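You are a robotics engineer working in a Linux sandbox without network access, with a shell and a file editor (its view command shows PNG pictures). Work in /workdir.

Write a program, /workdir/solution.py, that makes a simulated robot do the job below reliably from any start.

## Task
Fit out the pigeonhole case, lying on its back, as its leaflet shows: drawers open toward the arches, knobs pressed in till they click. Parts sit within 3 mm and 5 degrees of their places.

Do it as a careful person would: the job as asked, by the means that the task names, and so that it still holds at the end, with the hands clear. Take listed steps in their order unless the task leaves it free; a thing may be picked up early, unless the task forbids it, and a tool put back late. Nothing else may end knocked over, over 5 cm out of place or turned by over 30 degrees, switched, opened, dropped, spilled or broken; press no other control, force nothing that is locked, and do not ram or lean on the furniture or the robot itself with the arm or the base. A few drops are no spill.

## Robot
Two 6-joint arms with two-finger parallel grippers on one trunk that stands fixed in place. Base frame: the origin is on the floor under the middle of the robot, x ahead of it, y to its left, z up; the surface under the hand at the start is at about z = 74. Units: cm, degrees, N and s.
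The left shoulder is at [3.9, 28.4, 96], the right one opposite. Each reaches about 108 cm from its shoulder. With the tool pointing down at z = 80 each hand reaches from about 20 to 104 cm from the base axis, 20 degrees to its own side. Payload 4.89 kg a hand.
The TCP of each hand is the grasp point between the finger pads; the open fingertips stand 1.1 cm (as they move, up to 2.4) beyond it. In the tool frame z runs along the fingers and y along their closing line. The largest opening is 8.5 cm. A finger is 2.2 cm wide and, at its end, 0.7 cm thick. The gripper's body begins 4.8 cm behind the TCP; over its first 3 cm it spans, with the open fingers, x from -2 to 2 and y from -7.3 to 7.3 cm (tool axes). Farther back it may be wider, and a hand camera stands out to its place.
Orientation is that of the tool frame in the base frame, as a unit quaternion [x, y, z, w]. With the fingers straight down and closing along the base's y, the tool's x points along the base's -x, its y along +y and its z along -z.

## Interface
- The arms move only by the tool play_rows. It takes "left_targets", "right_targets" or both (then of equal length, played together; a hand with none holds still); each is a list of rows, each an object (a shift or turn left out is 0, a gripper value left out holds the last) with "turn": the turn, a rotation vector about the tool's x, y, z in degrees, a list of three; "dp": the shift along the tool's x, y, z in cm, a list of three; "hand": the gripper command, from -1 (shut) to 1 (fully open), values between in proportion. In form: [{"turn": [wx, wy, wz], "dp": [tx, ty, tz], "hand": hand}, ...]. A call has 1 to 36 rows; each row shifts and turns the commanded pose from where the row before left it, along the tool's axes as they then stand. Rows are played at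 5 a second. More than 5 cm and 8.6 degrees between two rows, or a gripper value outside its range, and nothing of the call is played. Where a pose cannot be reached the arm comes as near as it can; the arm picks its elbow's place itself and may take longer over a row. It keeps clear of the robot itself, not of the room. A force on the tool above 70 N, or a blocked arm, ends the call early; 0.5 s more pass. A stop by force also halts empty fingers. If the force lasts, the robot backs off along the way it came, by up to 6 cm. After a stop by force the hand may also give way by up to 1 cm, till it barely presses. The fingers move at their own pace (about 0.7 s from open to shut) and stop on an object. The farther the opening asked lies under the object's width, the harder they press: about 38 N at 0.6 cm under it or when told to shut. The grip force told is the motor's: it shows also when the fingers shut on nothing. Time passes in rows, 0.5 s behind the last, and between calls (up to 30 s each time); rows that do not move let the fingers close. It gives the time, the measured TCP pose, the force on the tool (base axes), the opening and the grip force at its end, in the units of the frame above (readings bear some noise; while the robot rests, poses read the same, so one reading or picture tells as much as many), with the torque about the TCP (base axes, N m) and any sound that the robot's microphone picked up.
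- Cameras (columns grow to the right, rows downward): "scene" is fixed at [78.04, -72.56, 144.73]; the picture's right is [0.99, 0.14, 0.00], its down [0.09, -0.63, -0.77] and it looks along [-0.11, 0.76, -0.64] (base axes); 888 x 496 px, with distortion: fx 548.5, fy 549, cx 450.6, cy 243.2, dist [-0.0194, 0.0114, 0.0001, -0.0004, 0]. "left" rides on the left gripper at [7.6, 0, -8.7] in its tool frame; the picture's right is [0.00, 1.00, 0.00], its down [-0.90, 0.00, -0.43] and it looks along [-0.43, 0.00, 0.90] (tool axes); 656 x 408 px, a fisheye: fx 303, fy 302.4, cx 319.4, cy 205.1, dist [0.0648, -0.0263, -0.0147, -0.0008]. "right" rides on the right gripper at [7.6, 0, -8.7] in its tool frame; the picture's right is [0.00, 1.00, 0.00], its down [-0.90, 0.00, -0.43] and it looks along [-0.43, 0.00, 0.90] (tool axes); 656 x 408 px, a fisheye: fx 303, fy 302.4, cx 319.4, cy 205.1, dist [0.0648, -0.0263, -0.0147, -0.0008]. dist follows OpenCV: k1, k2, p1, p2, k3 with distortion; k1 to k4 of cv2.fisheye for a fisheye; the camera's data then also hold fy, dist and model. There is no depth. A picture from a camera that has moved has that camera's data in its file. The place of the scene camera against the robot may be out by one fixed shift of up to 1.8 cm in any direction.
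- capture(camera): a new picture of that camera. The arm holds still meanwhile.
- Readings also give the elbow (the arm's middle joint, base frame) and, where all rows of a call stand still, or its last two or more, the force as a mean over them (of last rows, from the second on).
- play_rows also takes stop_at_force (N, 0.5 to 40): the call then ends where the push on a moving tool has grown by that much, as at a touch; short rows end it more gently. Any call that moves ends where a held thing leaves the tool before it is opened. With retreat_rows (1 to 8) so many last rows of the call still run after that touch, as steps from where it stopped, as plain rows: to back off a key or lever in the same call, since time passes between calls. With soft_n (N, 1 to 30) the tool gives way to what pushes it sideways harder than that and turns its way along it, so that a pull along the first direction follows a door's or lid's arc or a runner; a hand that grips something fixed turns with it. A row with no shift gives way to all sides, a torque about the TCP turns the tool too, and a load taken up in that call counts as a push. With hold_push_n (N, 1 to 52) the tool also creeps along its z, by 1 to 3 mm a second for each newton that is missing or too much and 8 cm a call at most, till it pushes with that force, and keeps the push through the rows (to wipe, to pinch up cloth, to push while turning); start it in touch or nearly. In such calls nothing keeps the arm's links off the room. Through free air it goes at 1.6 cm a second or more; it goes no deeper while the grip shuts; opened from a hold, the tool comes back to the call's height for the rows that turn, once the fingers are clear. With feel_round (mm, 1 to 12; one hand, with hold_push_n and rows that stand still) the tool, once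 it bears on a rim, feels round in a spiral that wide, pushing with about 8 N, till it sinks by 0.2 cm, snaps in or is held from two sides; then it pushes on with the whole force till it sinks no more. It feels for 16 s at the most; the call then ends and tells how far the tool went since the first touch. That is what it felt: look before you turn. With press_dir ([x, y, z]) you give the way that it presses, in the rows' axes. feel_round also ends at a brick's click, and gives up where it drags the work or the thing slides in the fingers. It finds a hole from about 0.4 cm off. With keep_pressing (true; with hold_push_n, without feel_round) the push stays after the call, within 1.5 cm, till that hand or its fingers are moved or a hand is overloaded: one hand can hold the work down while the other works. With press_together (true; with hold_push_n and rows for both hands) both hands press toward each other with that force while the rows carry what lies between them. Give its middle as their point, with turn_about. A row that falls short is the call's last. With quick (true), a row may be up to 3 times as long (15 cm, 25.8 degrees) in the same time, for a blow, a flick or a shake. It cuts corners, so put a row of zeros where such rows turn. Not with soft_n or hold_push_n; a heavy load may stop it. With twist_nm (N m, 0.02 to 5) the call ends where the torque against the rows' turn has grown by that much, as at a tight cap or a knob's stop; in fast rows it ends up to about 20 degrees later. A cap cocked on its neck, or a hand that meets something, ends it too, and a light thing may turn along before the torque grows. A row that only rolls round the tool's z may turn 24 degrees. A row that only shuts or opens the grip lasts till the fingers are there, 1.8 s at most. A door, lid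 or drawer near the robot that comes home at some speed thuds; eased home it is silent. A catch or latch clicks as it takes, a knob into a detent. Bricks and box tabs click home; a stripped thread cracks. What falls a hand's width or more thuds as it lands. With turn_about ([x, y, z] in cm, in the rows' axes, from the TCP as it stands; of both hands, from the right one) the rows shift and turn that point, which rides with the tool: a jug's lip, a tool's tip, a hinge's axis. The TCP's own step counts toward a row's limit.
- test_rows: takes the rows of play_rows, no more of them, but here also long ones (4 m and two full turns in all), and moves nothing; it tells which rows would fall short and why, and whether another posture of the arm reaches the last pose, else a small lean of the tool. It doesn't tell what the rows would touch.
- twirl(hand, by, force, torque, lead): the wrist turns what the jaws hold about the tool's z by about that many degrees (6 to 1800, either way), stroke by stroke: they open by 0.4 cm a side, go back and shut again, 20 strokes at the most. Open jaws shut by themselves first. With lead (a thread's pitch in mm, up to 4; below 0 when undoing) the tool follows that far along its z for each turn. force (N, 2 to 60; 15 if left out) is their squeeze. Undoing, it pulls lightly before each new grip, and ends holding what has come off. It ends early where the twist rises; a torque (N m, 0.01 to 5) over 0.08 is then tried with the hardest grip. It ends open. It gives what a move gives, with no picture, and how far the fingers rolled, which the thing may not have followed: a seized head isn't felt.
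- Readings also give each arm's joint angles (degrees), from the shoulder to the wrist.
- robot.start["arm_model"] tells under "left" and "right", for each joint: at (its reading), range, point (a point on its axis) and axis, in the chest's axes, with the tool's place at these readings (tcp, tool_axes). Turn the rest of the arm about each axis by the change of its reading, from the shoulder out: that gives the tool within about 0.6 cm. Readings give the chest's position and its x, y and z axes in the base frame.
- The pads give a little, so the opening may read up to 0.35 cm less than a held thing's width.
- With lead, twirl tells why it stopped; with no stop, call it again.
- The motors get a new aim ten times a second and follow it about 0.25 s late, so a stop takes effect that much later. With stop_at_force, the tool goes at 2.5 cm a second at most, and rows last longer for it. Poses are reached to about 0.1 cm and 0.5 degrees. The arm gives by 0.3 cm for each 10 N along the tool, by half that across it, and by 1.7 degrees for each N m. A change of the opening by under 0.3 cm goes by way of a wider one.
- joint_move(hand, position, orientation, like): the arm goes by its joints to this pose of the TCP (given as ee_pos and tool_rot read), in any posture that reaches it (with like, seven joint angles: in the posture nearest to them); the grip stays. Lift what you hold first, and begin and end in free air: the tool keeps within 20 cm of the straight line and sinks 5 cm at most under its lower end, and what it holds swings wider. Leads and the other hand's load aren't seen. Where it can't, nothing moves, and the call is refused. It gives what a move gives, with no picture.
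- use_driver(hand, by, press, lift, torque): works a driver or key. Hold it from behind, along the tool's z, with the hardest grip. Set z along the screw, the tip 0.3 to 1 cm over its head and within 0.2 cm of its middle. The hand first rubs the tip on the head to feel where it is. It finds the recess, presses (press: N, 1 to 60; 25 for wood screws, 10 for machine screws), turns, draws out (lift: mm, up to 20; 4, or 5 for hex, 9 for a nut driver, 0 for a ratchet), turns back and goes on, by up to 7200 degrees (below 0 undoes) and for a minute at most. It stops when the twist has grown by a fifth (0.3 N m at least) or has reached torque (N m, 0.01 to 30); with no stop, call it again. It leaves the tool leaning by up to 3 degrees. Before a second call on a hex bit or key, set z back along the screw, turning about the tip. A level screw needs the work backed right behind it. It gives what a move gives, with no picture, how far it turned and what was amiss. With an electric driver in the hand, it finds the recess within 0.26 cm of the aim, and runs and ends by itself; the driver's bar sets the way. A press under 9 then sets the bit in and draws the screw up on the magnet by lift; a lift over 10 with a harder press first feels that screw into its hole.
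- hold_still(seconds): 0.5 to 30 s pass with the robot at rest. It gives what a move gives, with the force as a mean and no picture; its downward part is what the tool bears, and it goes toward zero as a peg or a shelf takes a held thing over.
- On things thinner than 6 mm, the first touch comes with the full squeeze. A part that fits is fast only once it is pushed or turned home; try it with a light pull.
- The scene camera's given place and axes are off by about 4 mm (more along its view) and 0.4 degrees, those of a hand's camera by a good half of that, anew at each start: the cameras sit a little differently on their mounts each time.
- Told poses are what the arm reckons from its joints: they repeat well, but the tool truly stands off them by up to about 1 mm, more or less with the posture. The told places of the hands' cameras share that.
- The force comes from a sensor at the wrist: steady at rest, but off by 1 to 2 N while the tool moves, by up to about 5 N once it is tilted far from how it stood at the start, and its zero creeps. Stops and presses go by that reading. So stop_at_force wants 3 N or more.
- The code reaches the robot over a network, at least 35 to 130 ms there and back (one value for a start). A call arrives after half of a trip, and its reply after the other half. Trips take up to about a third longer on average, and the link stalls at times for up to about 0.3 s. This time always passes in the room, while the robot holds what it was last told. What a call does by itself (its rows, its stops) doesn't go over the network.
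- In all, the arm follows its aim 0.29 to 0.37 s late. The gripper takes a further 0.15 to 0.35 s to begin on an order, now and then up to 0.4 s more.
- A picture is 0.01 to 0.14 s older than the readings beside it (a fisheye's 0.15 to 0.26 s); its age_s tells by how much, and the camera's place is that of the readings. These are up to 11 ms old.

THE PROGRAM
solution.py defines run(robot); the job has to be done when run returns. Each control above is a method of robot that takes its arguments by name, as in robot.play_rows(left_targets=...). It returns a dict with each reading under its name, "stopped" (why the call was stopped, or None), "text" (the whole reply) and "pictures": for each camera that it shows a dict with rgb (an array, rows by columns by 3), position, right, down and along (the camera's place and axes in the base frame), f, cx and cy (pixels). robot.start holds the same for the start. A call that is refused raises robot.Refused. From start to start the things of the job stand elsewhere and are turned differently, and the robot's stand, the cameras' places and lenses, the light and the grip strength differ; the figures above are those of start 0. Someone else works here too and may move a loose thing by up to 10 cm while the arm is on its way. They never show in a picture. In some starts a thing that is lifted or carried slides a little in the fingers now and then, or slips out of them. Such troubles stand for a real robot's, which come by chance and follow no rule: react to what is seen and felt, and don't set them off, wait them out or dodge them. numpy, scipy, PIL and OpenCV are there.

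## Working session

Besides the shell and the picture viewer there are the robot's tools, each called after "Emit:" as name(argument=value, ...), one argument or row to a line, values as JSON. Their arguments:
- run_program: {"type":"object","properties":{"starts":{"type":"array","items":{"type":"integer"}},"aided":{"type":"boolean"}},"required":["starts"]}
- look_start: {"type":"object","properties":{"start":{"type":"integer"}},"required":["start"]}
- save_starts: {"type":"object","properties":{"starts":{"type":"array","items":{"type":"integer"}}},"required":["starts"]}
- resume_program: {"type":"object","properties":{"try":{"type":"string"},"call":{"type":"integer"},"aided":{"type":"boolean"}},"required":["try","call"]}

Start 0 reads:
time: 0.0
left_ee_pos: [61.38, 19.82, 104.76]
left_tool_rot: [0.001, 1.0, 0.0, 0.001]
left_ft_force: [0.0, 0.0, 0.0]
left_wrist_torque: [0.0, 0.0, 0.0]
left_grip_width: 8.51
left_grasp_force: 0.0
left_joint angles: [8.8, 13.3, 0.0, 89.0, 102.4, 90.0, 8.7]
left_elbow: [15.59, 39.79, 137.41]
right_ee_pos: [59.84, -20.22, 111.81]
right_tool_rot: [0.0, 1.0, 0.0, 0.0]
right_ft_force: [0.0, 0.0, 0.0]
right_wrist_torque: [0.0, 0.0, 0.0]
right_grip_width: 8.51
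right_grasp_force: 0.0
right_joint angles: [8.7, 10.0, 0.0, 82.7, 92.6, 90.0, 8.7]
right_elbow: [13.18, -40.21, 137.89]
chest position: [0.0, 0.0, 96.0]
chest axes: [[1.0, 0.0, 0.0], [0.0, 1.0, 0.0], [0.0, 0.0, 1.0]]
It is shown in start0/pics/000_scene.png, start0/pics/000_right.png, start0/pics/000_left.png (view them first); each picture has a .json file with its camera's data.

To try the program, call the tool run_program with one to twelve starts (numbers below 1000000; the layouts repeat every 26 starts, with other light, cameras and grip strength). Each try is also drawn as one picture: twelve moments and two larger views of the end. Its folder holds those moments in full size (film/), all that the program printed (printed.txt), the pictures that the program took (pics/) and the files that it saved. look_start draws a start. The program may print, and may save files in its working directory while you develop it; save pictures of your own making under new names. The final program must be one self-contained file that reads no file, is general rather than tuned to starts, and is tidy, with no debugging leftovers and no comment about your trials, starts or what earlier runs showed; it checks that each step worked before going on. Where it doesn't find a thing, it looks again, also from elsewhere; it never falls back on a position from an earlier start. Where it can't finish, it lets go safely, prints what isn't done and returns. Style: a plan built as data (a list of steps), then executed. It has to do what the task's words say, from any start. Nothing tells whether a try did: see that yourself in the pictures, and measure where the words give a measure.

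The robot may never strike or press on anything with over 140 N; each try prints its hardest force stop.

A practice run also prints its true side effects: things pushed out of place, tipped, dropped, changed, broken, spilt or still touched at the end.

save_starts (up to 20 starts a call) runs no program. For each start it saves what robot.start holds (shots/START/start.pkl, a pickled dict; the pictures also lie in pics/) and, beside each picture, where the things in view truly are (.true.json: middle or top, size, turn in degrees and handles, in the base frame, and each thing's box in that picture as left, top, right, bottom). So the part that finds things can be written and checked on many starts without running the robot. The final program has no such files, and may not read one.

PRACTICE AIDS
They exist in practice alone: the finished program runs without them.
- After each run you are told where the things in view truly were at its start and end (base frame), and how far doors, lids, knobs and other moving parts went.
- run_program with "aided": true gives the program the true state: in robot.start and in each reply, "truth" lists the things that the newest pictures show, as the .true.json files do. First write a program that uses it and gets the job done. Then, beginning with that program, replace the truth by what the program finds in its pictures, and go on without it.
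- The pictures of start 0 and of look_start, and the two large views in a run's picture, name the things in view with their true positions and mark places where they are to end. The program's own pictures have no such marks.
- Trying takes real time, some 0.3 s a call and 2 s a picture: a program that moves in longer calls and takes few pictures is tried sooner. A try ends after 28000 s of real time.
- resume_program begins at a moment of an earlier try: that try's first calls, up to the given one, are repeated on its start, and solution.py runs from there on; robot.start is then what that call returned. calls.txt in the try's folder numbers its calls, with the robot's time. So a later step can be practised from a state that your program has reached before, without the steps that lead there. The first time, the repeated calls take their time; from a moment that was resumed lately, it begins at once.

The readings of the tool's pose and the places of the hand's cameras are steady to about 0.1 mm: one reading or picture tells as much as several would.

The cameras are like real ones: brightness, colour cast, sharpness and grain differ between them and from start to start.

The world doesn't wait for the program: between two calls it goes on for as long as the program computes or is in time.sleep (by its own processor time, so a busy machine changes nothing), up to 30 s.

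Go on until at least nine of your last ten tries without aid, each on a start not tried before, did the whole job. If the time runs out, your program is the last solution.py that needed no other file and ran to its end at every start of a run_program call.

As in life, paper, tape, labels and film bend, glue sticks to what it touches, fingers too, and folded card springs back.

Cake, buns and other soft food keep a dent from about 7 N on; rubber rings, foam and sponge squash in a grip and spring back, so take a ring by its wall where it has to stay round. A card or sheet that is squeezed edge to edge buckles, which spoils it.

```bash
cd /workdir; ls -laR . | head -60; cat start0/pics/*.json; nproc; python3 -c "import cv2, scipy, numpy; print(cv2.__version__, scipy.__version__, numpy.__version__)"
```

```text
.:
total 16
drwxr-xr-x  4 agent agent 4096 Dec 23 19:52 .
drwxr-xr-x 22 root  root  4096 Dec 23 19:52 ..
drwxr-xr-x  2 agent agent 4096 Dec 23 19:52 pics
drwxr-xr-x  3 agent agent 4096 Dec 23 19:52 start0

./pics:
total 8
drwxr-xr-x 2 agent agent 4096 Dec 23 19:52 .
drwxr-xr-x 4 agent agent 4096 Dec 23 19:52 ..

./start0:
total 12
drwxr-xr-x 3 agent agent 4096 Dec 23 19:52 .
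drwxr-xr-x 4 agent agent 4096 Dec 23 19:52 ..
drwxr-xr-x 2 agent agent 4096 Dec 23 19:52 pics

./start0/pics:
total 1524
drwxr-xr-x 2 agent agent   4096 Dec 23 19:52 .
drwxr-xr-x 3 agent agent   4096 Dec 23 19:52 ..
-rw-r--r-- 1 agent agent    272 Jan  1  1970 000_left.json
-rw-r--r-- 1 agent agent 426583 Jan  1  1970 000_left.png
-rw-r--r-- 1 agent agent    269 Jan  1  1970 000_right.json
-rw-r--r-- 1 agent agent 406602 Jan  1  1970 000_right.png
-rw-r--r-- 1 agent agent    275 Jan  1  1970 000_scene.json
-rw-r--r-- 1 agent agent 696663 Jan  1  1970 000_scene.png
{"position": [53.77, 19.87, 113.36], "right": [-0.0008, 1.0, -0.0002], "down": [0.9029, 0.0008, 0.4299], "along": [0.4299, 0.0002, -0.9029], "f": 303.0, "cx": 319.4, "cy": 205.1, "fy": 302.4, "dist": [0.0648, -0.0263, -0.0147, -0.0008], "model": "fisheye", "age_s": 0.172}{"position": [52.19, -20.31, 120.51], "right": [-0.0021, 1.0, 0.0], "down": [0.9035, 0.0019, 0.4286], "along": [0.4286, 0.0009, -0.9035], "f": 303.0, "cx": 319.4, "cy": 205.1, "fy": 302.4, "dist": [0.0648, -0.0263, -0.0147, -0.0008], "model": "fisheye", "age_s": 0.241}{"position": [78.04, -72.56, 144.73], "right": [0.9904, 0.1383, 0.0], "down": [0.0885, -0.6332, -0.7689], "along": [-0.1064, 0.7615, -0.6394], "f": 548.5, "cx": 450.6, "cy": 243.2, "fy": 549.0, "dist": [-0.0194, 0.0114, 0.0001, -0.0004, 0], "model": "radial", "age_s": 0.105}2
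4.12.0 1.16.1 2.3.5
```

View /workdir/start0/pics/000_scene.png

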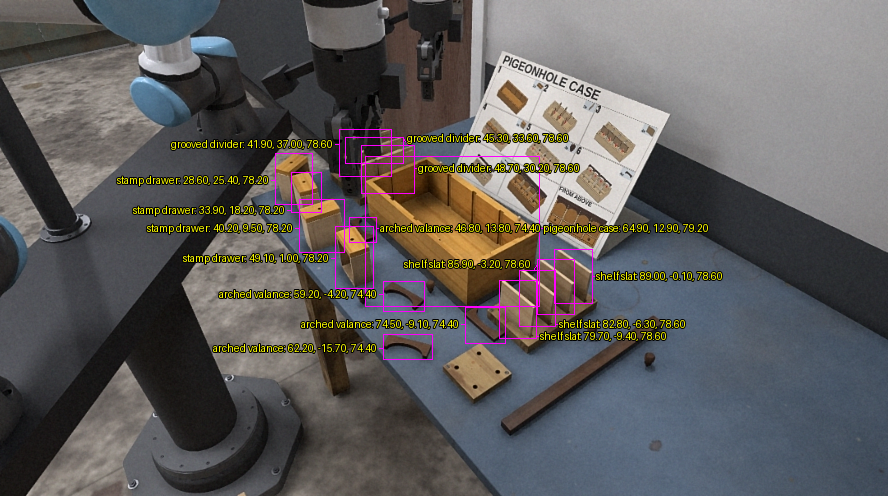

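View /workdir/start0/pics/000_right.png

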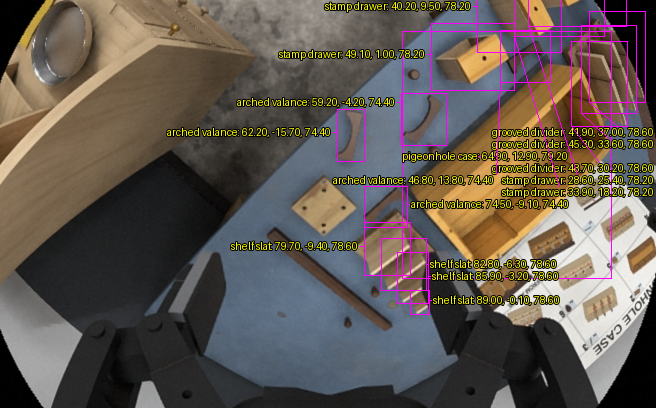

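View /workdir/start0/pics/000_left.png

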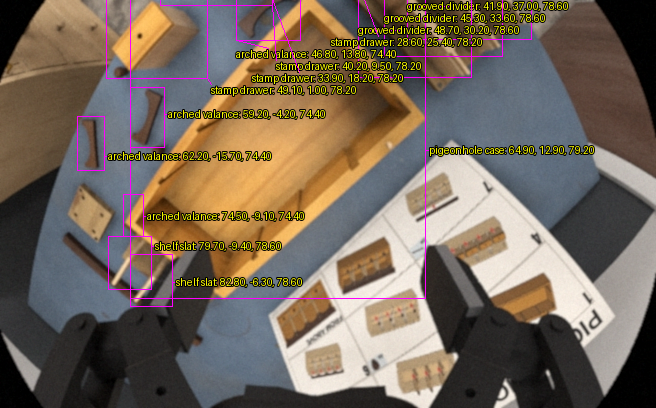

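Emit:
save_starts(
  starts=[0,1,2,3,4,5,6,7,8,9,10,11,12],
)

```text
shots/0: start.pkl, pics/000_scene.true.json, pics/000_right.true.json, pics/000_left.true.json
shots/1: start.pkl, pics/000_scene.true.json, pics/000_right.true.json, pics/000_left.true.json
shots/2: start.pkl, pics/000_scene.true.json, pics/000_right.true.json, pics/000_left.true.json
shots/3: start.pkl, pics/000_scene.true.json, pics/000_right.true.json, pics/000_left.true.json
shots/4: start.pkl, pics/000_scene.true.json, pics/000_right.true.json, pics/000_left.true.json
shots/5: start.pkl, pics/000_scene.true.json, pics/000_right.true.json, pics/000_left.true.json
shots/6: start.pkl, pics/000_scene.true.json, pics/000_right.true.json, pics/000_left.true.json
shots/7: start.pkl, pics/000_scene.true.json, pics/000_right.true.json, pics/000_left.true.json
shots/8: start.pkl, pics/000_scene.true.json, pics/000_right.true.json, pics/000_left.true.json
shots/9: start.pkl, pics/000_scene.true.json, pics/000_right.true.json, pics/000_left.true.json
shots/10: start.pkl, pics/000_scene.true.json, pics/000_right.true.json, pics/000_left.true.json
shots/11: start.pkl, pics/000_scene.true.json, pics/000_right.true.json, pics/000_left.true.json
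shots/12: start.pkl, pics/000_scene.true.json, pics/000_right.true.json, pics/000_left.true.json
```

```bash
cd /workdir; ls -R shots/0; cat shots/0/pics/000_scene.true.json; echo; python3 -c "
import pickle
d=pickle.load(open('shots/0/start.pkl','rb'))
for k,v in d.items():
    if k=='pictures':
        for c,p in v.items(): print(c,{a:(b if a!='rgb' else b.shape) for a,b in p.items()})
    else: print(k,':',v)
"
```

```text
shots/0:
pics
start.pkl

shots/0/pics:
000_left.json
000_left.png
000_left.true.json
000_right.json
000_right.png
000_right.true.json
000_scene.json
000_scene.png
000_scene.true.json
{"time_s": 0.0, "things": [{"name": "pigeonhole case", "centre": [64.9, 12.9, 79.2], "size": [34.0, 16.8, 9.8], "yaw": -45.0, "tilt": 0, "foot_top_z": [74.3, 84.1], "box": [365, 156, 539, 306]}, {"name": "grooved divider", "centre": [41.9, 37.0, 78.6], "size": [1.0, 14.6, 8.5], "yaw": -45.0, "tilt": 0, "foot_top_z": [74.4, 82.9], "box": [339, 129, 391, 176]}, {"name": "grooved divider", "centre": [45.3, 33.6, 78.6], "size": [1.0, 14.6, 8.5], "yaw": -45.0, "tilt": 0, "foot_top_z": [74.4, 82.9], "box": [345, 137, 403, 163]}, {"name": "grooved divider", "centre": [48.7, 30.2, 78.6], "size": [1.0, 14.6, 8.5], "yaw": -45.0, "tilt": 0, "foot_top_z": [74.4, 82.9], "box": [361, 145, 414, 193]}, {"name": "shelf slat", "centre": [79.7, -9.4, 78.6], "size": [7.7, 0.6, 8.5], "yaw": -45.0, "tilt": 0, "foot_top_z": [74.4, 82.9], "box": [499, 280, 536, 338]}, {"name": "stamp drawer", "centre": [28.6, 25.4, 78.2], "size": [7.0, 3.8, 8.5], "yaw": -107.0, "tilt": 0, "foot_top_z": [74.0, 82.5], "box": [275, 153, 312, 204]}, {"name": "arched valance", "centre": [46.8, 13.8, 74.4], "size": [7.7, 2.6, 0.9], "yaw": 128.0, "tilt": 0, "foot_top_z": [74.0, 74.9], "box": [349, 217, 376, 242]},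 {"name": "shelf slat", "centre": [82.8, -6.3, 78.6], "size": [7.7, 0.6, 8.5], "yaw": -45.0, "tilt": 0, "foot_top_z": [74.4, 82.9], "box": [519, 270, 555, 326]}, {"name": "stamp drawer", "centre": [40.2, 9.5, 78.2], "size": [7.0, 3.8, 8.5], "yaw": 38.0, "tilt": 0, "foot_top_z": [74.0, 82.5], "box": [299, 199, 344, 252]}, {"name": "arched valance", "centre": [62.2, -15.7, 74.4], "size": [7.7, 2.6, 0.9], "yaw": -10.0, "tilt": 0, "foot_top_z": [74.0, 74.9], "box": [383, 334, 432, 359]}, {"name": "shelf slat", "centre": [85.9, -3.2, 78.6], "size": [7.7, 0.6, 8.5], "yaw": -45.0, "tilt": 0, "foot_top_z": [74.4, 82.9], "box": [537, 259, 574, 314]}, {"name": "stamp drawer", "centre": [33.9, 18.2, 78.2], "size": [7.0, 3.8, 8.5], "yaw": -55.0, "tilt": 0, "foot_top_z": [74.0, 82.5], "box": [291, 172, 321, 212]}, {"name": "arched valance", "centre": [59.2, -4.2, 74.4], "size": [7.7, 2.6, 0.9], "yaw": -30.0, "tilt": 0, "foot_top_z": [74.0, 74.9], "box": [383, 281, 424, 311]}, {"name": "shelf slat", "centre": [89.0, -0.1, 78.6], "size": [7.7, 0.6, 8.5], "yaw": -45.0, "tilt": 0, "foot_top_z": [74.4, 82.9], "box": [554, 249, 592, 303]}, {"name": "stamp drawer", "centre": [49.1, 1.0, 78.2], "size": [7.0, 3.8, 8.5], "yaw": 127.0, "tilt": 0, "foot_top_z": [74.0, 82.5], "box": [335, 226, 373, 288]}, {"name": "arched valance", "centre": [74.5, -9.1, 74.4], "size": [7.7, 2.6, 0.9], "yaw": 137.0, "tilt": 0, "foot_top_z": [74.0, 74.9], "box": [465, 307, 505, 343]}]}
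stopped : None
text : time: 0.0
left_ee_pos: [61.38, 19.82, 104.76]
left_tool_rot: [0.001, 1.0, 0.0, 0.001]
left_ft_force: [0.0, 0.0, 0.0]
left_wrist_torque: [0.0, 0.0, 0.0]
left_grip_width: 8.51
left_grasp_force: 0.0
left_joint angles: [8.8, 13.3, 0.0, 89.0, 102.4, 90.0, 8.7]
left_elbow: [15.59, 39.79, 137.41]
right_ee_pos: [59.84, -20.22, 111.81]
right_tool_rot: [0.0, 1.0, 0.0, 0.0]
right_ft_force: [0.0, 0.0, 0.0]
right_wrist_torque: [0.0, 0.0, 0.0]
right_grip_width: 8.51
right_grasp_force: 0.0
right_joint angles: [8.7, 10.0, 0.0, 82.7, 92.6, 90.0, 8.7]
right_elbow: [13.18, -40.21, 137.89]
chest position: [0.0, 0.0, 96.0]
chest axes: [[1.0, 0.0, 0.0], [0.0, 1.0, 0.0], [0.0, 0.0, 1.0]]
time : 0.0
left_ee_pos : [61.38, 19.82, 104.76]
left_tool_rot : [0.001, 1.0, 0.0, 0.001]
left_ft_force : [0.0, 0.0, 0.0]
left_wrist_torque : [0.0, 0.0, 0.0]
left_grip_width : 8.51
left_grasp_force : 0.0
left_joint angles : [8.8, 13.3, 0.0, 89.0, 102.4, 90.0, 8.7]
left_elbow : [15.59, 39.79, 137.41]
right_ee_pos : [59.84, -20.22, 111.81]
right_tool_rot : [0.0, 1.0, 0.0, 0.0]
right_ft_force : [0.0, 0.0, 0.0]
right_wrist_torque : [0.0, 0.0, 0.0]
right_grip_width : 8.51
right_grasp_force : 0.0
right_joint angles : [8.7, 10.0, 0.0, 82.7, 92.6, 90.0, 8.7]
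right_elbow : [13.18, -40.21, 137.89]
chest position : [0.0, 0.0, 96.0]
chest axes : [[1.0, 0.0, 0.0], [0.0, 1.0, 0.0], [0.0, 0.0, 1.0]]
scene {'position': array([ 78.04, -72.56, 144.73]), 'right': array([0.9904, 0.1383, 0.    ]), 'down': array([ 0.0885, -0.6332, -0.7689]), 'along': array([-0.1064,  0.7615, -0.6394]), 'f': 548.5, 'cx': 450.6, 'cy': 243.2, 'fy': 549.0, 'dist': array([-0.0194,  0.0114,  0.0001, -0.0004,  0.    ]), 'model': 'radial', 'age_s': 0.105, 'rgb': (496, 888, 3)}
right {'position': array([ 52.19, -20.31, 120.51]), 'right': array([-0.0021,  1.    ,  0.    ]), 'down': array([0.9035, 0.0019, 0.4286]), 'along': array([ 4.286e-01,  9.000e-04, -9.035e-01]), 'f': 303.0, 'cx': 319.4, 'cy': 205.1, 'fy': 302.4, 'dist': array([ 0.0648, -0.0263, -0.0147, -0.0008]), 'model': 'fisheye', 'age_s': 0.241, 'rgb': (408, 656, 3)}
left {'position': array([ 53.77,  19.87, 113.36]), 'right': array([-8.e-04,  1.e+00, -2.e-04]), 'down': array([9.029e-01, 8.000e-04, 4.299e-01]), 'along': array([ 4.299e-01,  2.000e-04, -9.029e-01]), 'f': 303.0, 'cx': 319.4, 'cy': 205.1, 'fy': 302.4, 'dist': array([ 0.0648, -0.0263, -0.0147, -0.0008]), 'model': 'fisheye', 'age_s': 0.172, 'rgb': (408, 656, 3)}
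arm_model : {'left': {'at': [8.81, 13.34, 0.0, 89.02, 102.42, 90.0, 8.75], 'range': [[-170.0, 170.0], [-95.0, 112.0], [0.0, 0.0], [2.0, 164.0], [-66.0, 273.0], [-170.0, 170.0], [-175.0, 175.0]], 'point': [[6.0, 42.0, 0.0], [3.89, 28.36, 0.0], [3.89, 28.36, 0.0], [15.58, 39.81, 41.35], [53.42, 33.94, 32.96], [51.48, 21.39, 32.96], [61.37, 19.85, 22.98]], 'axis': [[0.0, 0.0, -1.0], [0.1532, 0.9882, 0.0], [0.0, 0.0, 0.0], [0.1532, 0.9882, 0.0], [-0.1532, -0.9882, 0.0], [0.9882, -0.1532, 0.0011], [-0.0011, 0.0002, 1.0]], 'slides': [False, False, False, False, False, False, False], 'tcp': [61.38, 19.85, 8.77], 'tool_axes': [[-1.0, 0.0012, -0.0011], [0.0012, 1.0, -0.0002], [0.0011, -0.0002, -1.0]]}, 'right': {'at': [8.69, 9.97, 0.0, 82.7, 92.64, 90.01, 8.67], 'range': [[-170.0, 170.0], [-95.0, 112.0], [0.0, 0.0], [2.0, 164.0], [-66.0, 273.0], [-170.0, 170.0], [-175.0, 175.0]], 'point': [[6.0, -42.0, 0.0], [3.92, -28.36, 0.0], [3.92, -28.36, 0.0], [13.17, -40.2, 41.86], [51.87, -34.28, 40.04], [49.96, -21.73, 40.04], [59.84, -20.22, 30.03]], 'axis': [[0.0, 0.0, 1.0], [-0.151, 0.9885, 0.0], [0.0, 0.0, 0.0], [-0.151, 0.9885, 0.0], [0.151, -0.9885, 0.0], [-0.9885, -0.151, 0.0005], [-0.0005, -0.0002, -1.0]], 'slides': [False, False, False, False, False, False, False], 'tcp': [59.83, -20.22, 15.83], 'tool_axes': [[-1.0, -0.0002, 0.0005], [-0.0002, 1.0, -0.0002], [-0.0005, -0.0002, -1.0]]}}
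```

View /workdir/shots/0/pics/000_scene.png

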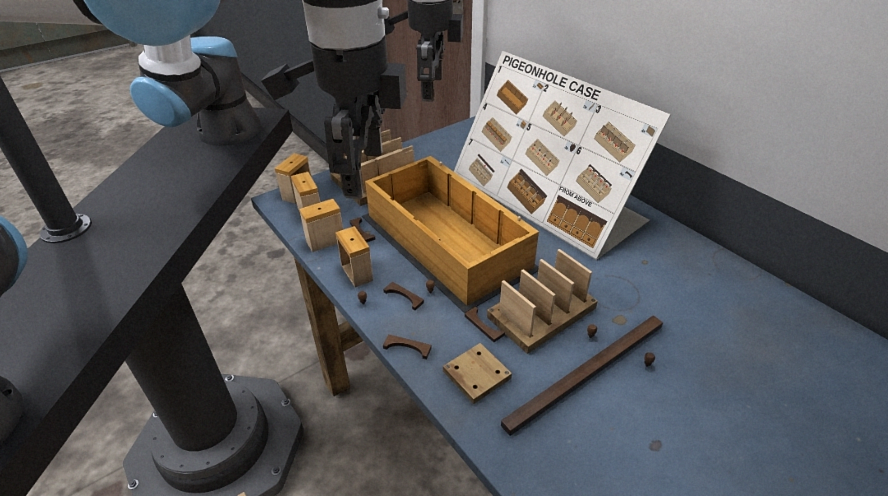

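```bash
cd /workdir; python3 -c "
import cv2, numpy as np
ims=[cv2.imread(f'shots/{i}/pics/000_scene.png') for i in range(1,13)]
for k in range(3):
    a=ims[4*k:4*k+4]
    cv2.imwrite(f'pics/m{k}.png',np.vstack([np.hstack(a[:2]),np.hstack(a[2:])]))
"
python3 -c "
import json
for i in range(13):
    seen={}
    for c in ['scene','left','right']:
        for t in json.load(open(f'shots/{i}/pics/000_{c}.true.json'))['things']:
            seen[(t['name'],tuple(t['centre']))]=t
    print('start',i)
    from collections import Counter
    print(Counter((k[0],tuple(t['size'])) for k,t in seen.items()))
    for k,t in seen.items():
        if 'case' in k[0]: print('   ',t)
"
```

```text
start 0
Counter({('shelf slat', (7.7, 0.6, 8.5)): 4, ('stamp drawer', (7.0, 3.8, 8.5)): 4, ('arched valance', (7.7, 2.6, 0.9)): 4, ('grooved divider', (1.0, 14.6, 8.5)): 3, ('pigeonhole case', (34.0, 16.8, 9.8)): 1})
    {'name': 'pigeonhole case', 'centre': [64.9, 12.9, 79.2], 'size': [34.0, 16.8, 9.8], 'yaw': -45.0, 'tilt': 0, 'foot_top_z': [74.3, 84.1], 'box': [402, 31, 611, 278]}
start 1
Counter({('shelf slat', (7.7, 0.6, 8.5)): 4, ('stamp drawer', (7.0, 3.8, 8.5)): 4, ('arched valance', (7.7, 2.6, 0.9)): 4, ('grooved divider', (1.0, 14.6, 8.5)): 3, ('pigeonhole case', (34.0, 16.8, 9.8)): 1})
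    {'name': 'pigeonhole case', 'centre': [72.0, 5.8, 79.2], 'size': [34.0, 16.8, 9.8], 'yaw': -45.0, 'tilt': 0, 'foot_top_z': [74.3, 84.1], 'box': [458, 51, 641, 296]}
start 2
Counter({('shelf slat', (7.7, 0.6, 8.5)): 4, ('stamp drawer', (7.0, 3.8, 8.5)): 4, ('arched valance', (7.7, 2.6, 0.9)): 4, ('grooved divider', (1.0, 14.6, 8.5)): 3, ('pigeonhole case', (34.0, 16.8, 9.8)): 1})
    {'name': 'pigeonhole case', 'centre': [68.4, 23.5, 79.2], 'size': [34.0, 16.8, 9.8], 'yaw': -45.0, 'tilt': 0, 'foot_top_z': [74.3, 84.1], 'box': [423, 55, 621, 298]}
start 3
Counter({('shelf slat', (7.7, 0.6, 8.5)): 4, ('stamp drawer', (7.0, 3.8, 8.5)): 4, ('arched valance', (7.7, 2.6, 0.9)): 4, ('grooved divider', (1.0, 14.6, 8.5)): 3, ('pigeonhole case', (34.0, 16.8, 9.8)): 1})
    {'name': 'pigeonhole case', 'centre': [67.9, 9.7, 79.2], 'size': [34.0, 16.8, 9.8], 'yaw': -54.0, 'tilt': 0, 'foot_top_z': [74.3, 84.1], 'box': [455, 24, 646, 267]}
start 4
Counter({('shelf slat', (7.7, 0.6, 8.5)): 4, ('stamp drawer', (7.0, 3.8, 8.5)): 4, ('arched valance', (7.7, 2.6, 0.9)): 4, ('grooved divider', (1.0, 14.6, 8.5)): 3, ('pigeonhole case', (34.0, 16.8, 9.8)): 1})
    {'name': 'pigeonhole case', 'centre': [74.6, 12.0, 79.2], 'size': [34.0, 16.8, 9.8], 'yaw': 154.0, 'tilt': 0, 'foot_top_z': [74.3, 84.1], 'box': [449, 154, 593, 328]}
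start 5
Counter({('shelf slat', (7.7, 0.6, 8.5)): 4, ('stamp drawer', (7.0, 3.8, 8.5)): 4, ('arched valance', (7.7, 2.6, 0.9)): 4, ('grooved divider', (1.0, 14.6, 8.5)): 3, ('pigeonhole case', (34.0, 16.8, 9.8)): 1})
    {'name': 'pigeonhole case', 'centre': [63.9, 5.6, 79.2], 'size': [34.0, 16.8, 9.8], 'yaw': -46.0, 'tilt': 0, 'foot_top_z': [74.3, 84.1], 'box': [372, -13, 612, 263]}
start 6
Counter({('shelf slat', (7.7, 0.6, 8.5)): 4, ('stamp drawer', (7.0, 3.8, 8.5)): 4, ('arched valance', (7.7, 2.6, 0.9)): 4, ('grooved divider', (1.0, 14.6, 8.5)): 3, ('pigeonhole case', (34.0, 16.8, 9.8)): 1})
    {'name': 'pigeonhole case', 'centre': [60.0, -51.8, 79.2], 'size': [34.0, 16.8, 9.8], 'yaw': -90.0, 'tilt': 0, 'foot_top_z': [74.3, 84.1], 'box': [425, 225, 616, 347]}
start 7
Counter({('shelf slat', (7.7, 0.6, 8.5)): 4, ('stamp drawer', (7.0, 3.8, 8.5)): 4, ('arched valance', (7.7, 2.6, 0.9)): 4, ('grooved divider', (1.0, 14.6, 8.5)): 3, ('pigeonhole case', (34.0, 16.8, 9.8)): 1})
    {'name': 'pigeonhole case', 'centre': [50.0, -36.8, 79.2], 'size': [34.0, 16.8, 9.8], 'yaw': -90.0, 'tilt': 0, 'foot_top_z': [74.3, 84.1], 'box': [252, 125, 505, 251]}
start 8
Counter({('shelf slat', (7.7, 0.6, 8.5)): 4, ('stamp drawer', (7.0, 3.8, 8.5)): 4, ('arched valance', (7.7, 2.6, 0.9)): 4, ('grooved divider', (1.0, 14.6, 8.5)): 3, ('pigeonhole case', (34.0, 16.8, 9.8)): 1})
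    {'name': 'pigeonhole case', 'centre': [69.0, 21.1, 79.2], 'size': [34.0, 16.8, 9.8], 'yaw': 125.0, 'tilt': 0, 'foot_top_z': [74.3, 84.1], 'box': [425, 76, 617, 299]}
start 9
Counter({('shelf slat', (7.7, 0.6, 8.5)): 4, ('stamp drawer', (7.0, 3.8, 8.5)): 4, ('arched valance', (7.7, 2.6, 0.9)): 4, ('grooved divider', (1.0, 14.6, 8.5)): 3, ('pigeonhole case', (34.0, 16.8, 9.8)): 1})
    {'name': 'pigeonhole case', 'centre': [68.4, 16.4, 79.2], 'size': [34.0, 16.8, 9.8], 'yaw': -45.0, 'tilt': 0, 'foot_top_z': [74.3, 84.1], 'box': [444, -16, 661, 309]}
start 10
Counter({('shelf slat', (7.7, 0.6, 8.5)): 4, ('stamp drawer', (7.0, 3.8, 8.5)): 4, ('arched valance', (7.7, 2.6, 0.9)): 4, ('grooved divider', (1.0, 14.6, 8.5)): 3, ('pigeonhole case', (34.0, 16.8, 9.8)): 1})
    {'name': 'pigeonhole case', 'centre': [50.0, -31.8, 79.2], 'size': [34.0, 16.8, 9.8], 'yaw': -90.0, 'tilt': 0, 'foot_top_z': [74.3, 84.1], 'box': [311, 122, 567, 265]}
start 11
Counter({('shelf slat', (7.7, 0.6, 8.5)): 4, ('stamp drawer', (7.0, 3.8, 8.5)): 4, ('arched valance', (7.7, 2.6, 0.9)): 4, ('grooved divider', (1.0, 14.6, 8.5)): 3, ('pigeonhole case', (34.0, 16.8, 9.8)): 1})
    {'name': 'pigeonhole case', 'centre': [72.7, 10.1, 79.2], 'size': [34.0, 16.8, 9.8], 'yaw': -58.0, 'tilt': 0, 'foot_top_z': [74.3, 84.1], 'box': [459, 66, 634, 275]}
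start 12
Counter({('shelf slat', (7.7, 0.6, 8.5)): 4, ('stamp drawer', (7.0, 3.8, 8.5)): 4, ('arched valance', (7.7, 2.6, 0.9)): 4, ('grooved divider', (1.0, 14.6, 8.5)): 3, ('pigeonhole case', (34.0, 16.8, 9.8)): 1})
    {'name': 'pigeonhole case', 'centre': [68.4, 9.3, 79.2], 'size': [34.0, 16.8, 9.8], 'yaw': -45.0, 'tilt': 0, 'foot_top_z': [74.3, 84.1], 'box': [448, 8, 655, 301]}
```

View /workdir/pics/m0.png

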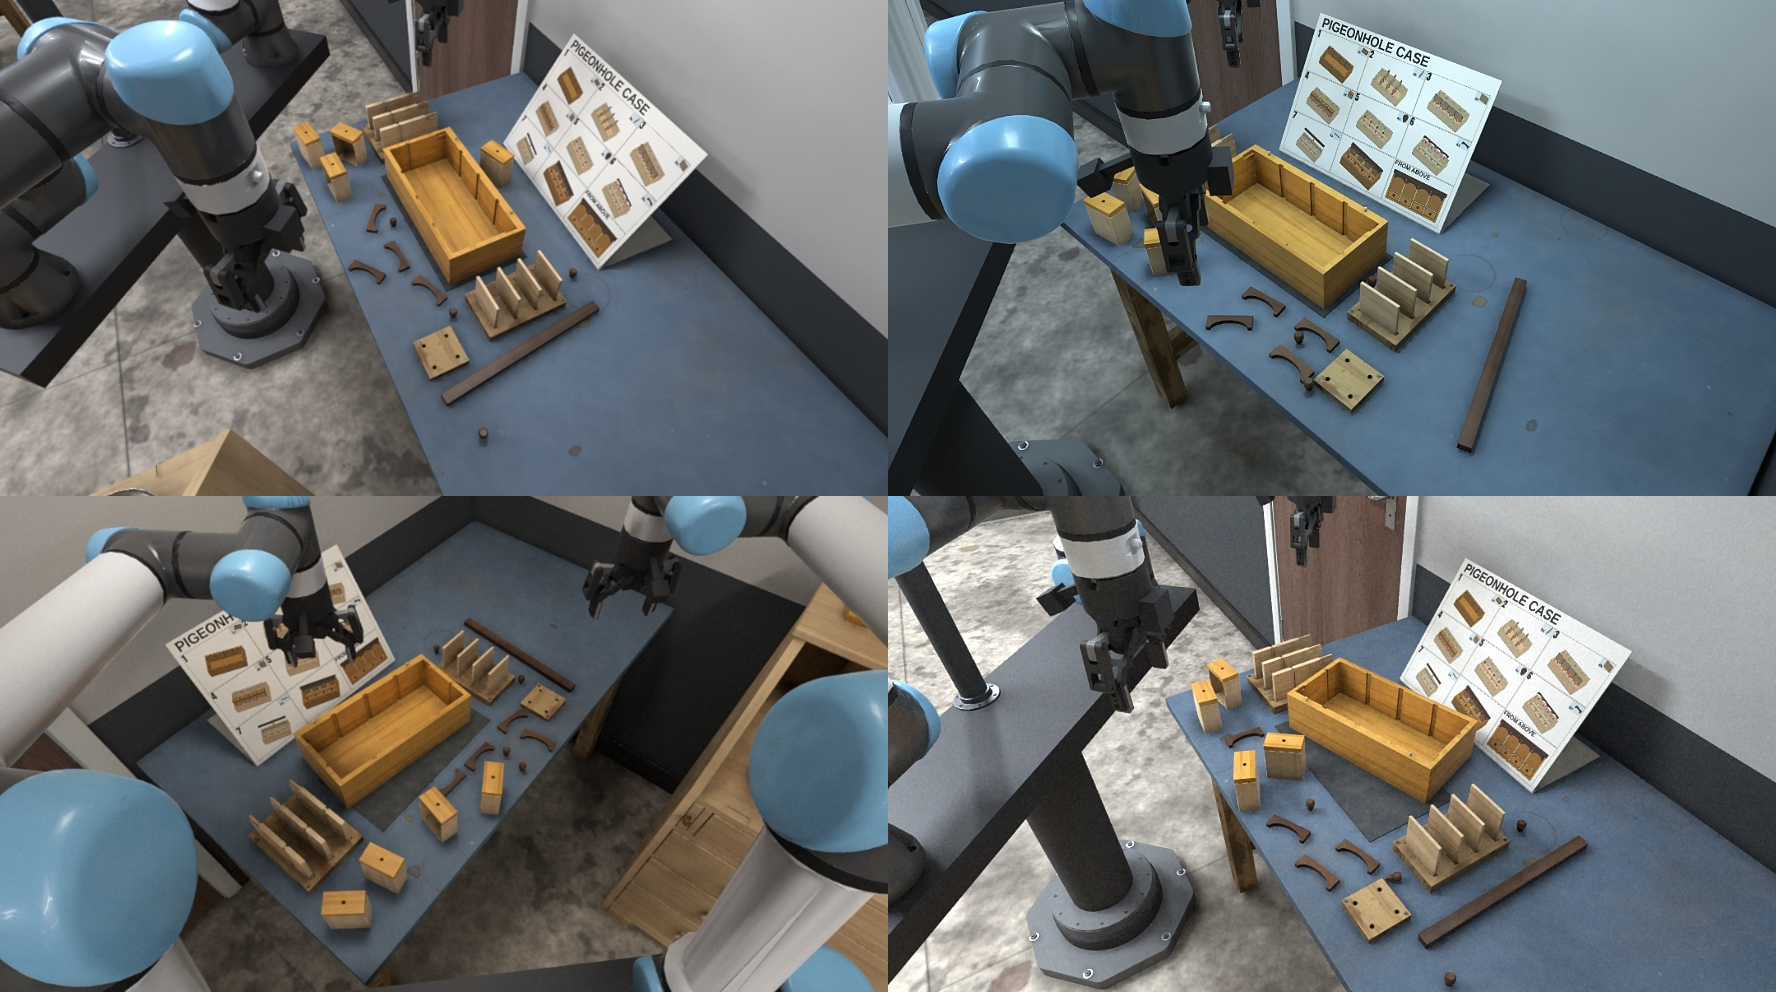

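View /workdir/pics/m1.png

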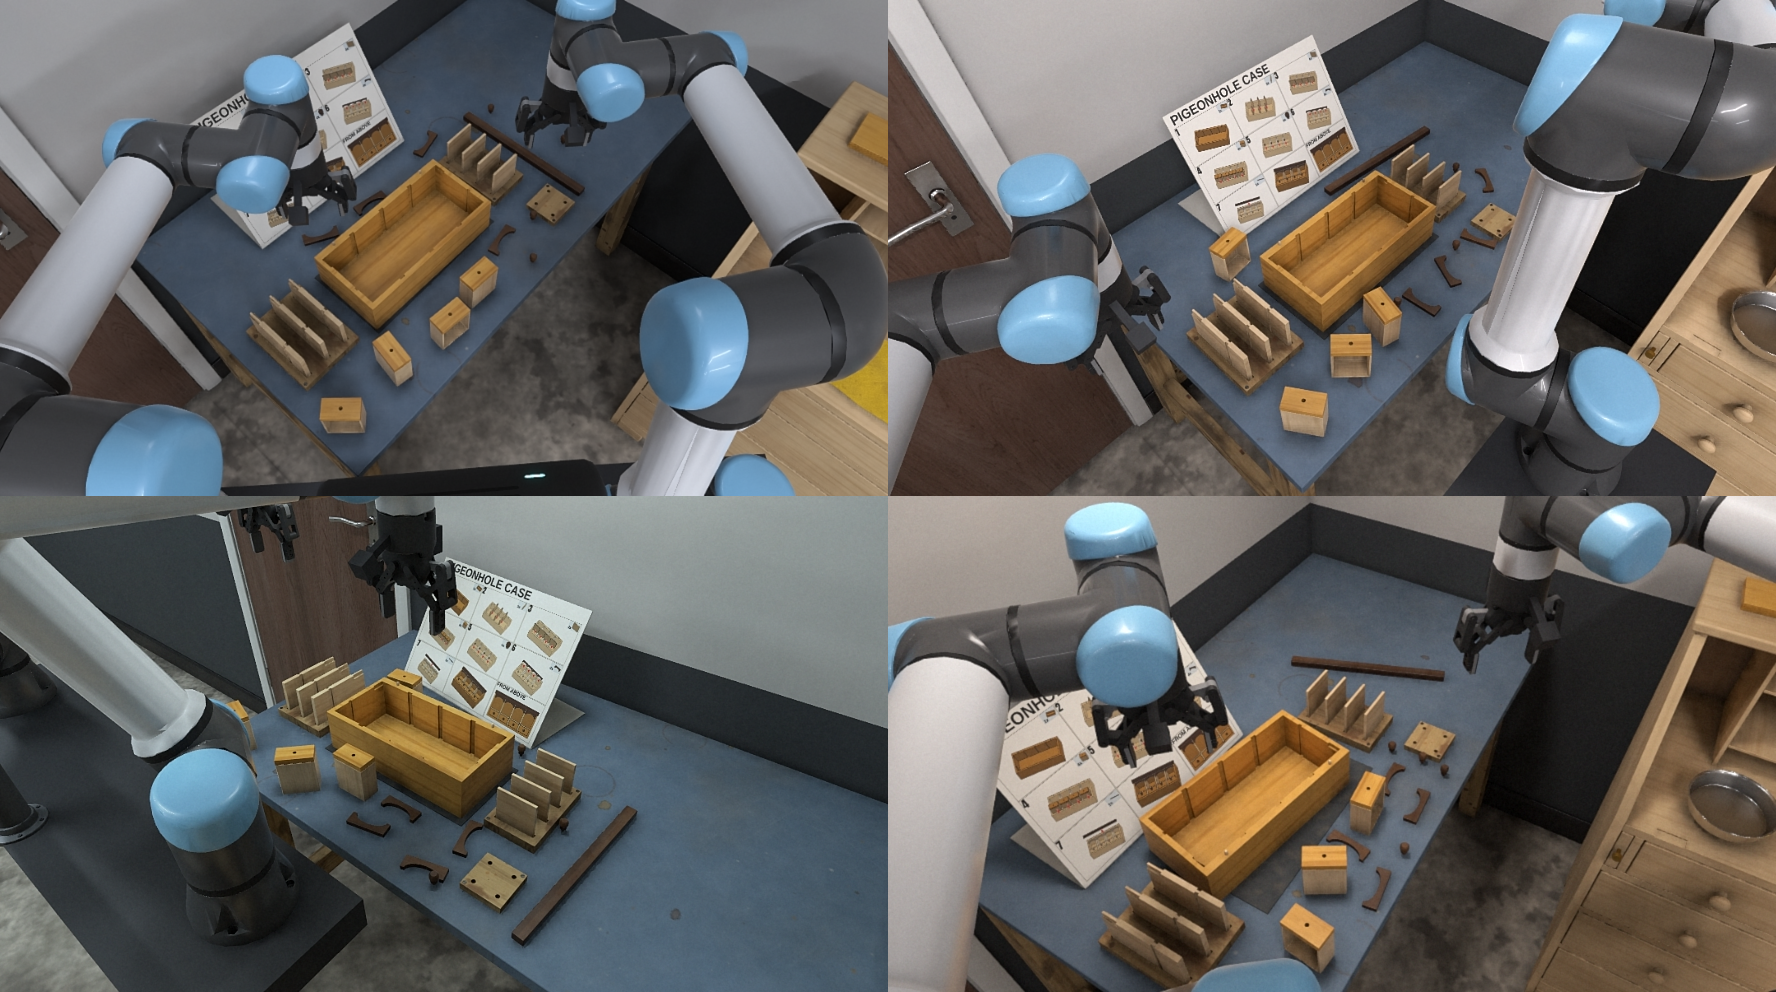

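View /workdir/pics/m2.png

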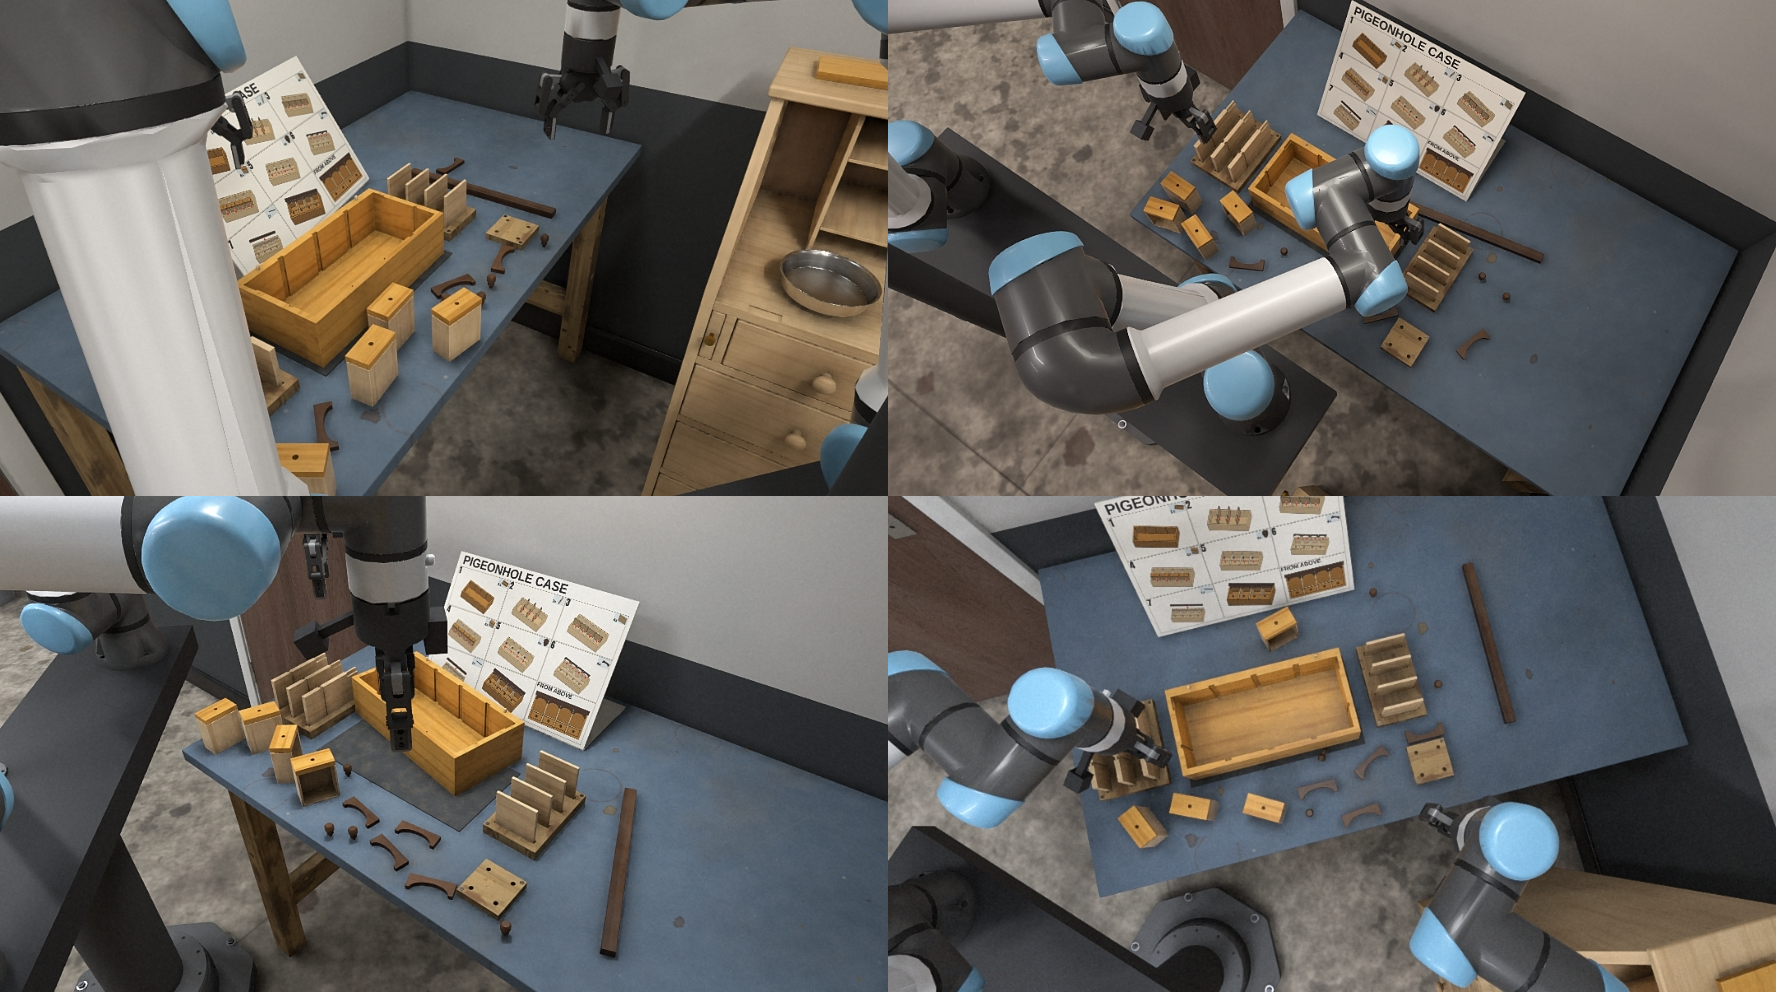

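Emit:
save_starts(
  starts=[13,14,15,16,17,18,19,20,21,22,23,24,25],
)

```text
shots/13: start.pkl, pics/000_scene.true.json, pics/000_right.true.json, pics/000_left.true.json
shots/14: start.pkl, pics/000_scene.true.json, pics/000_right.true.json, pics/000_left.true.json
shots/15: start.pkl, pics/000_scene.true.json, pics/000_right.true.json, pics/000_left.true.json
shots/16: start.pkl, pics/000_scene.true.json, pics/000_right.true.json, pics/000_left.true.json
shots/17: start.pkl, pics/000_scene.true.json, pics/000_right.true.json, pics/000_left.true.json
shots/18: start.pkl, pics/000_scene.true.json, pics/000_right.true.json, pics/000_left.true.json
shots/19: start.pkl, pics/000_scene.true.json, pics/000_right.true.json, pics/000_left.true.json
shots/20: start.pkl, pics/000_scene.true.json, pics/000_right.true.json, pics/000_left.true.json
shots/21: start.pkl, pics/000_scene.true.json, pics/000_right.true.json, pics/000_left.true.json
shots/22: start.pkl, pics/000_scene.true.json, pics/000_right.true.json, pics/000_left.true.json
shots/23: start.pkl, pics/000_scene.true.json, pics/000_right.true.json, pics/000_left.true.json
shots/24: start.pkl, pics/000_scene.true.json, pics/000_right.true.json, pics/000_left.true.json
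shots/25: start.pkl, pics/000_scene.true.json, pics/000_right.true.json, pics/000_left.true.json
```

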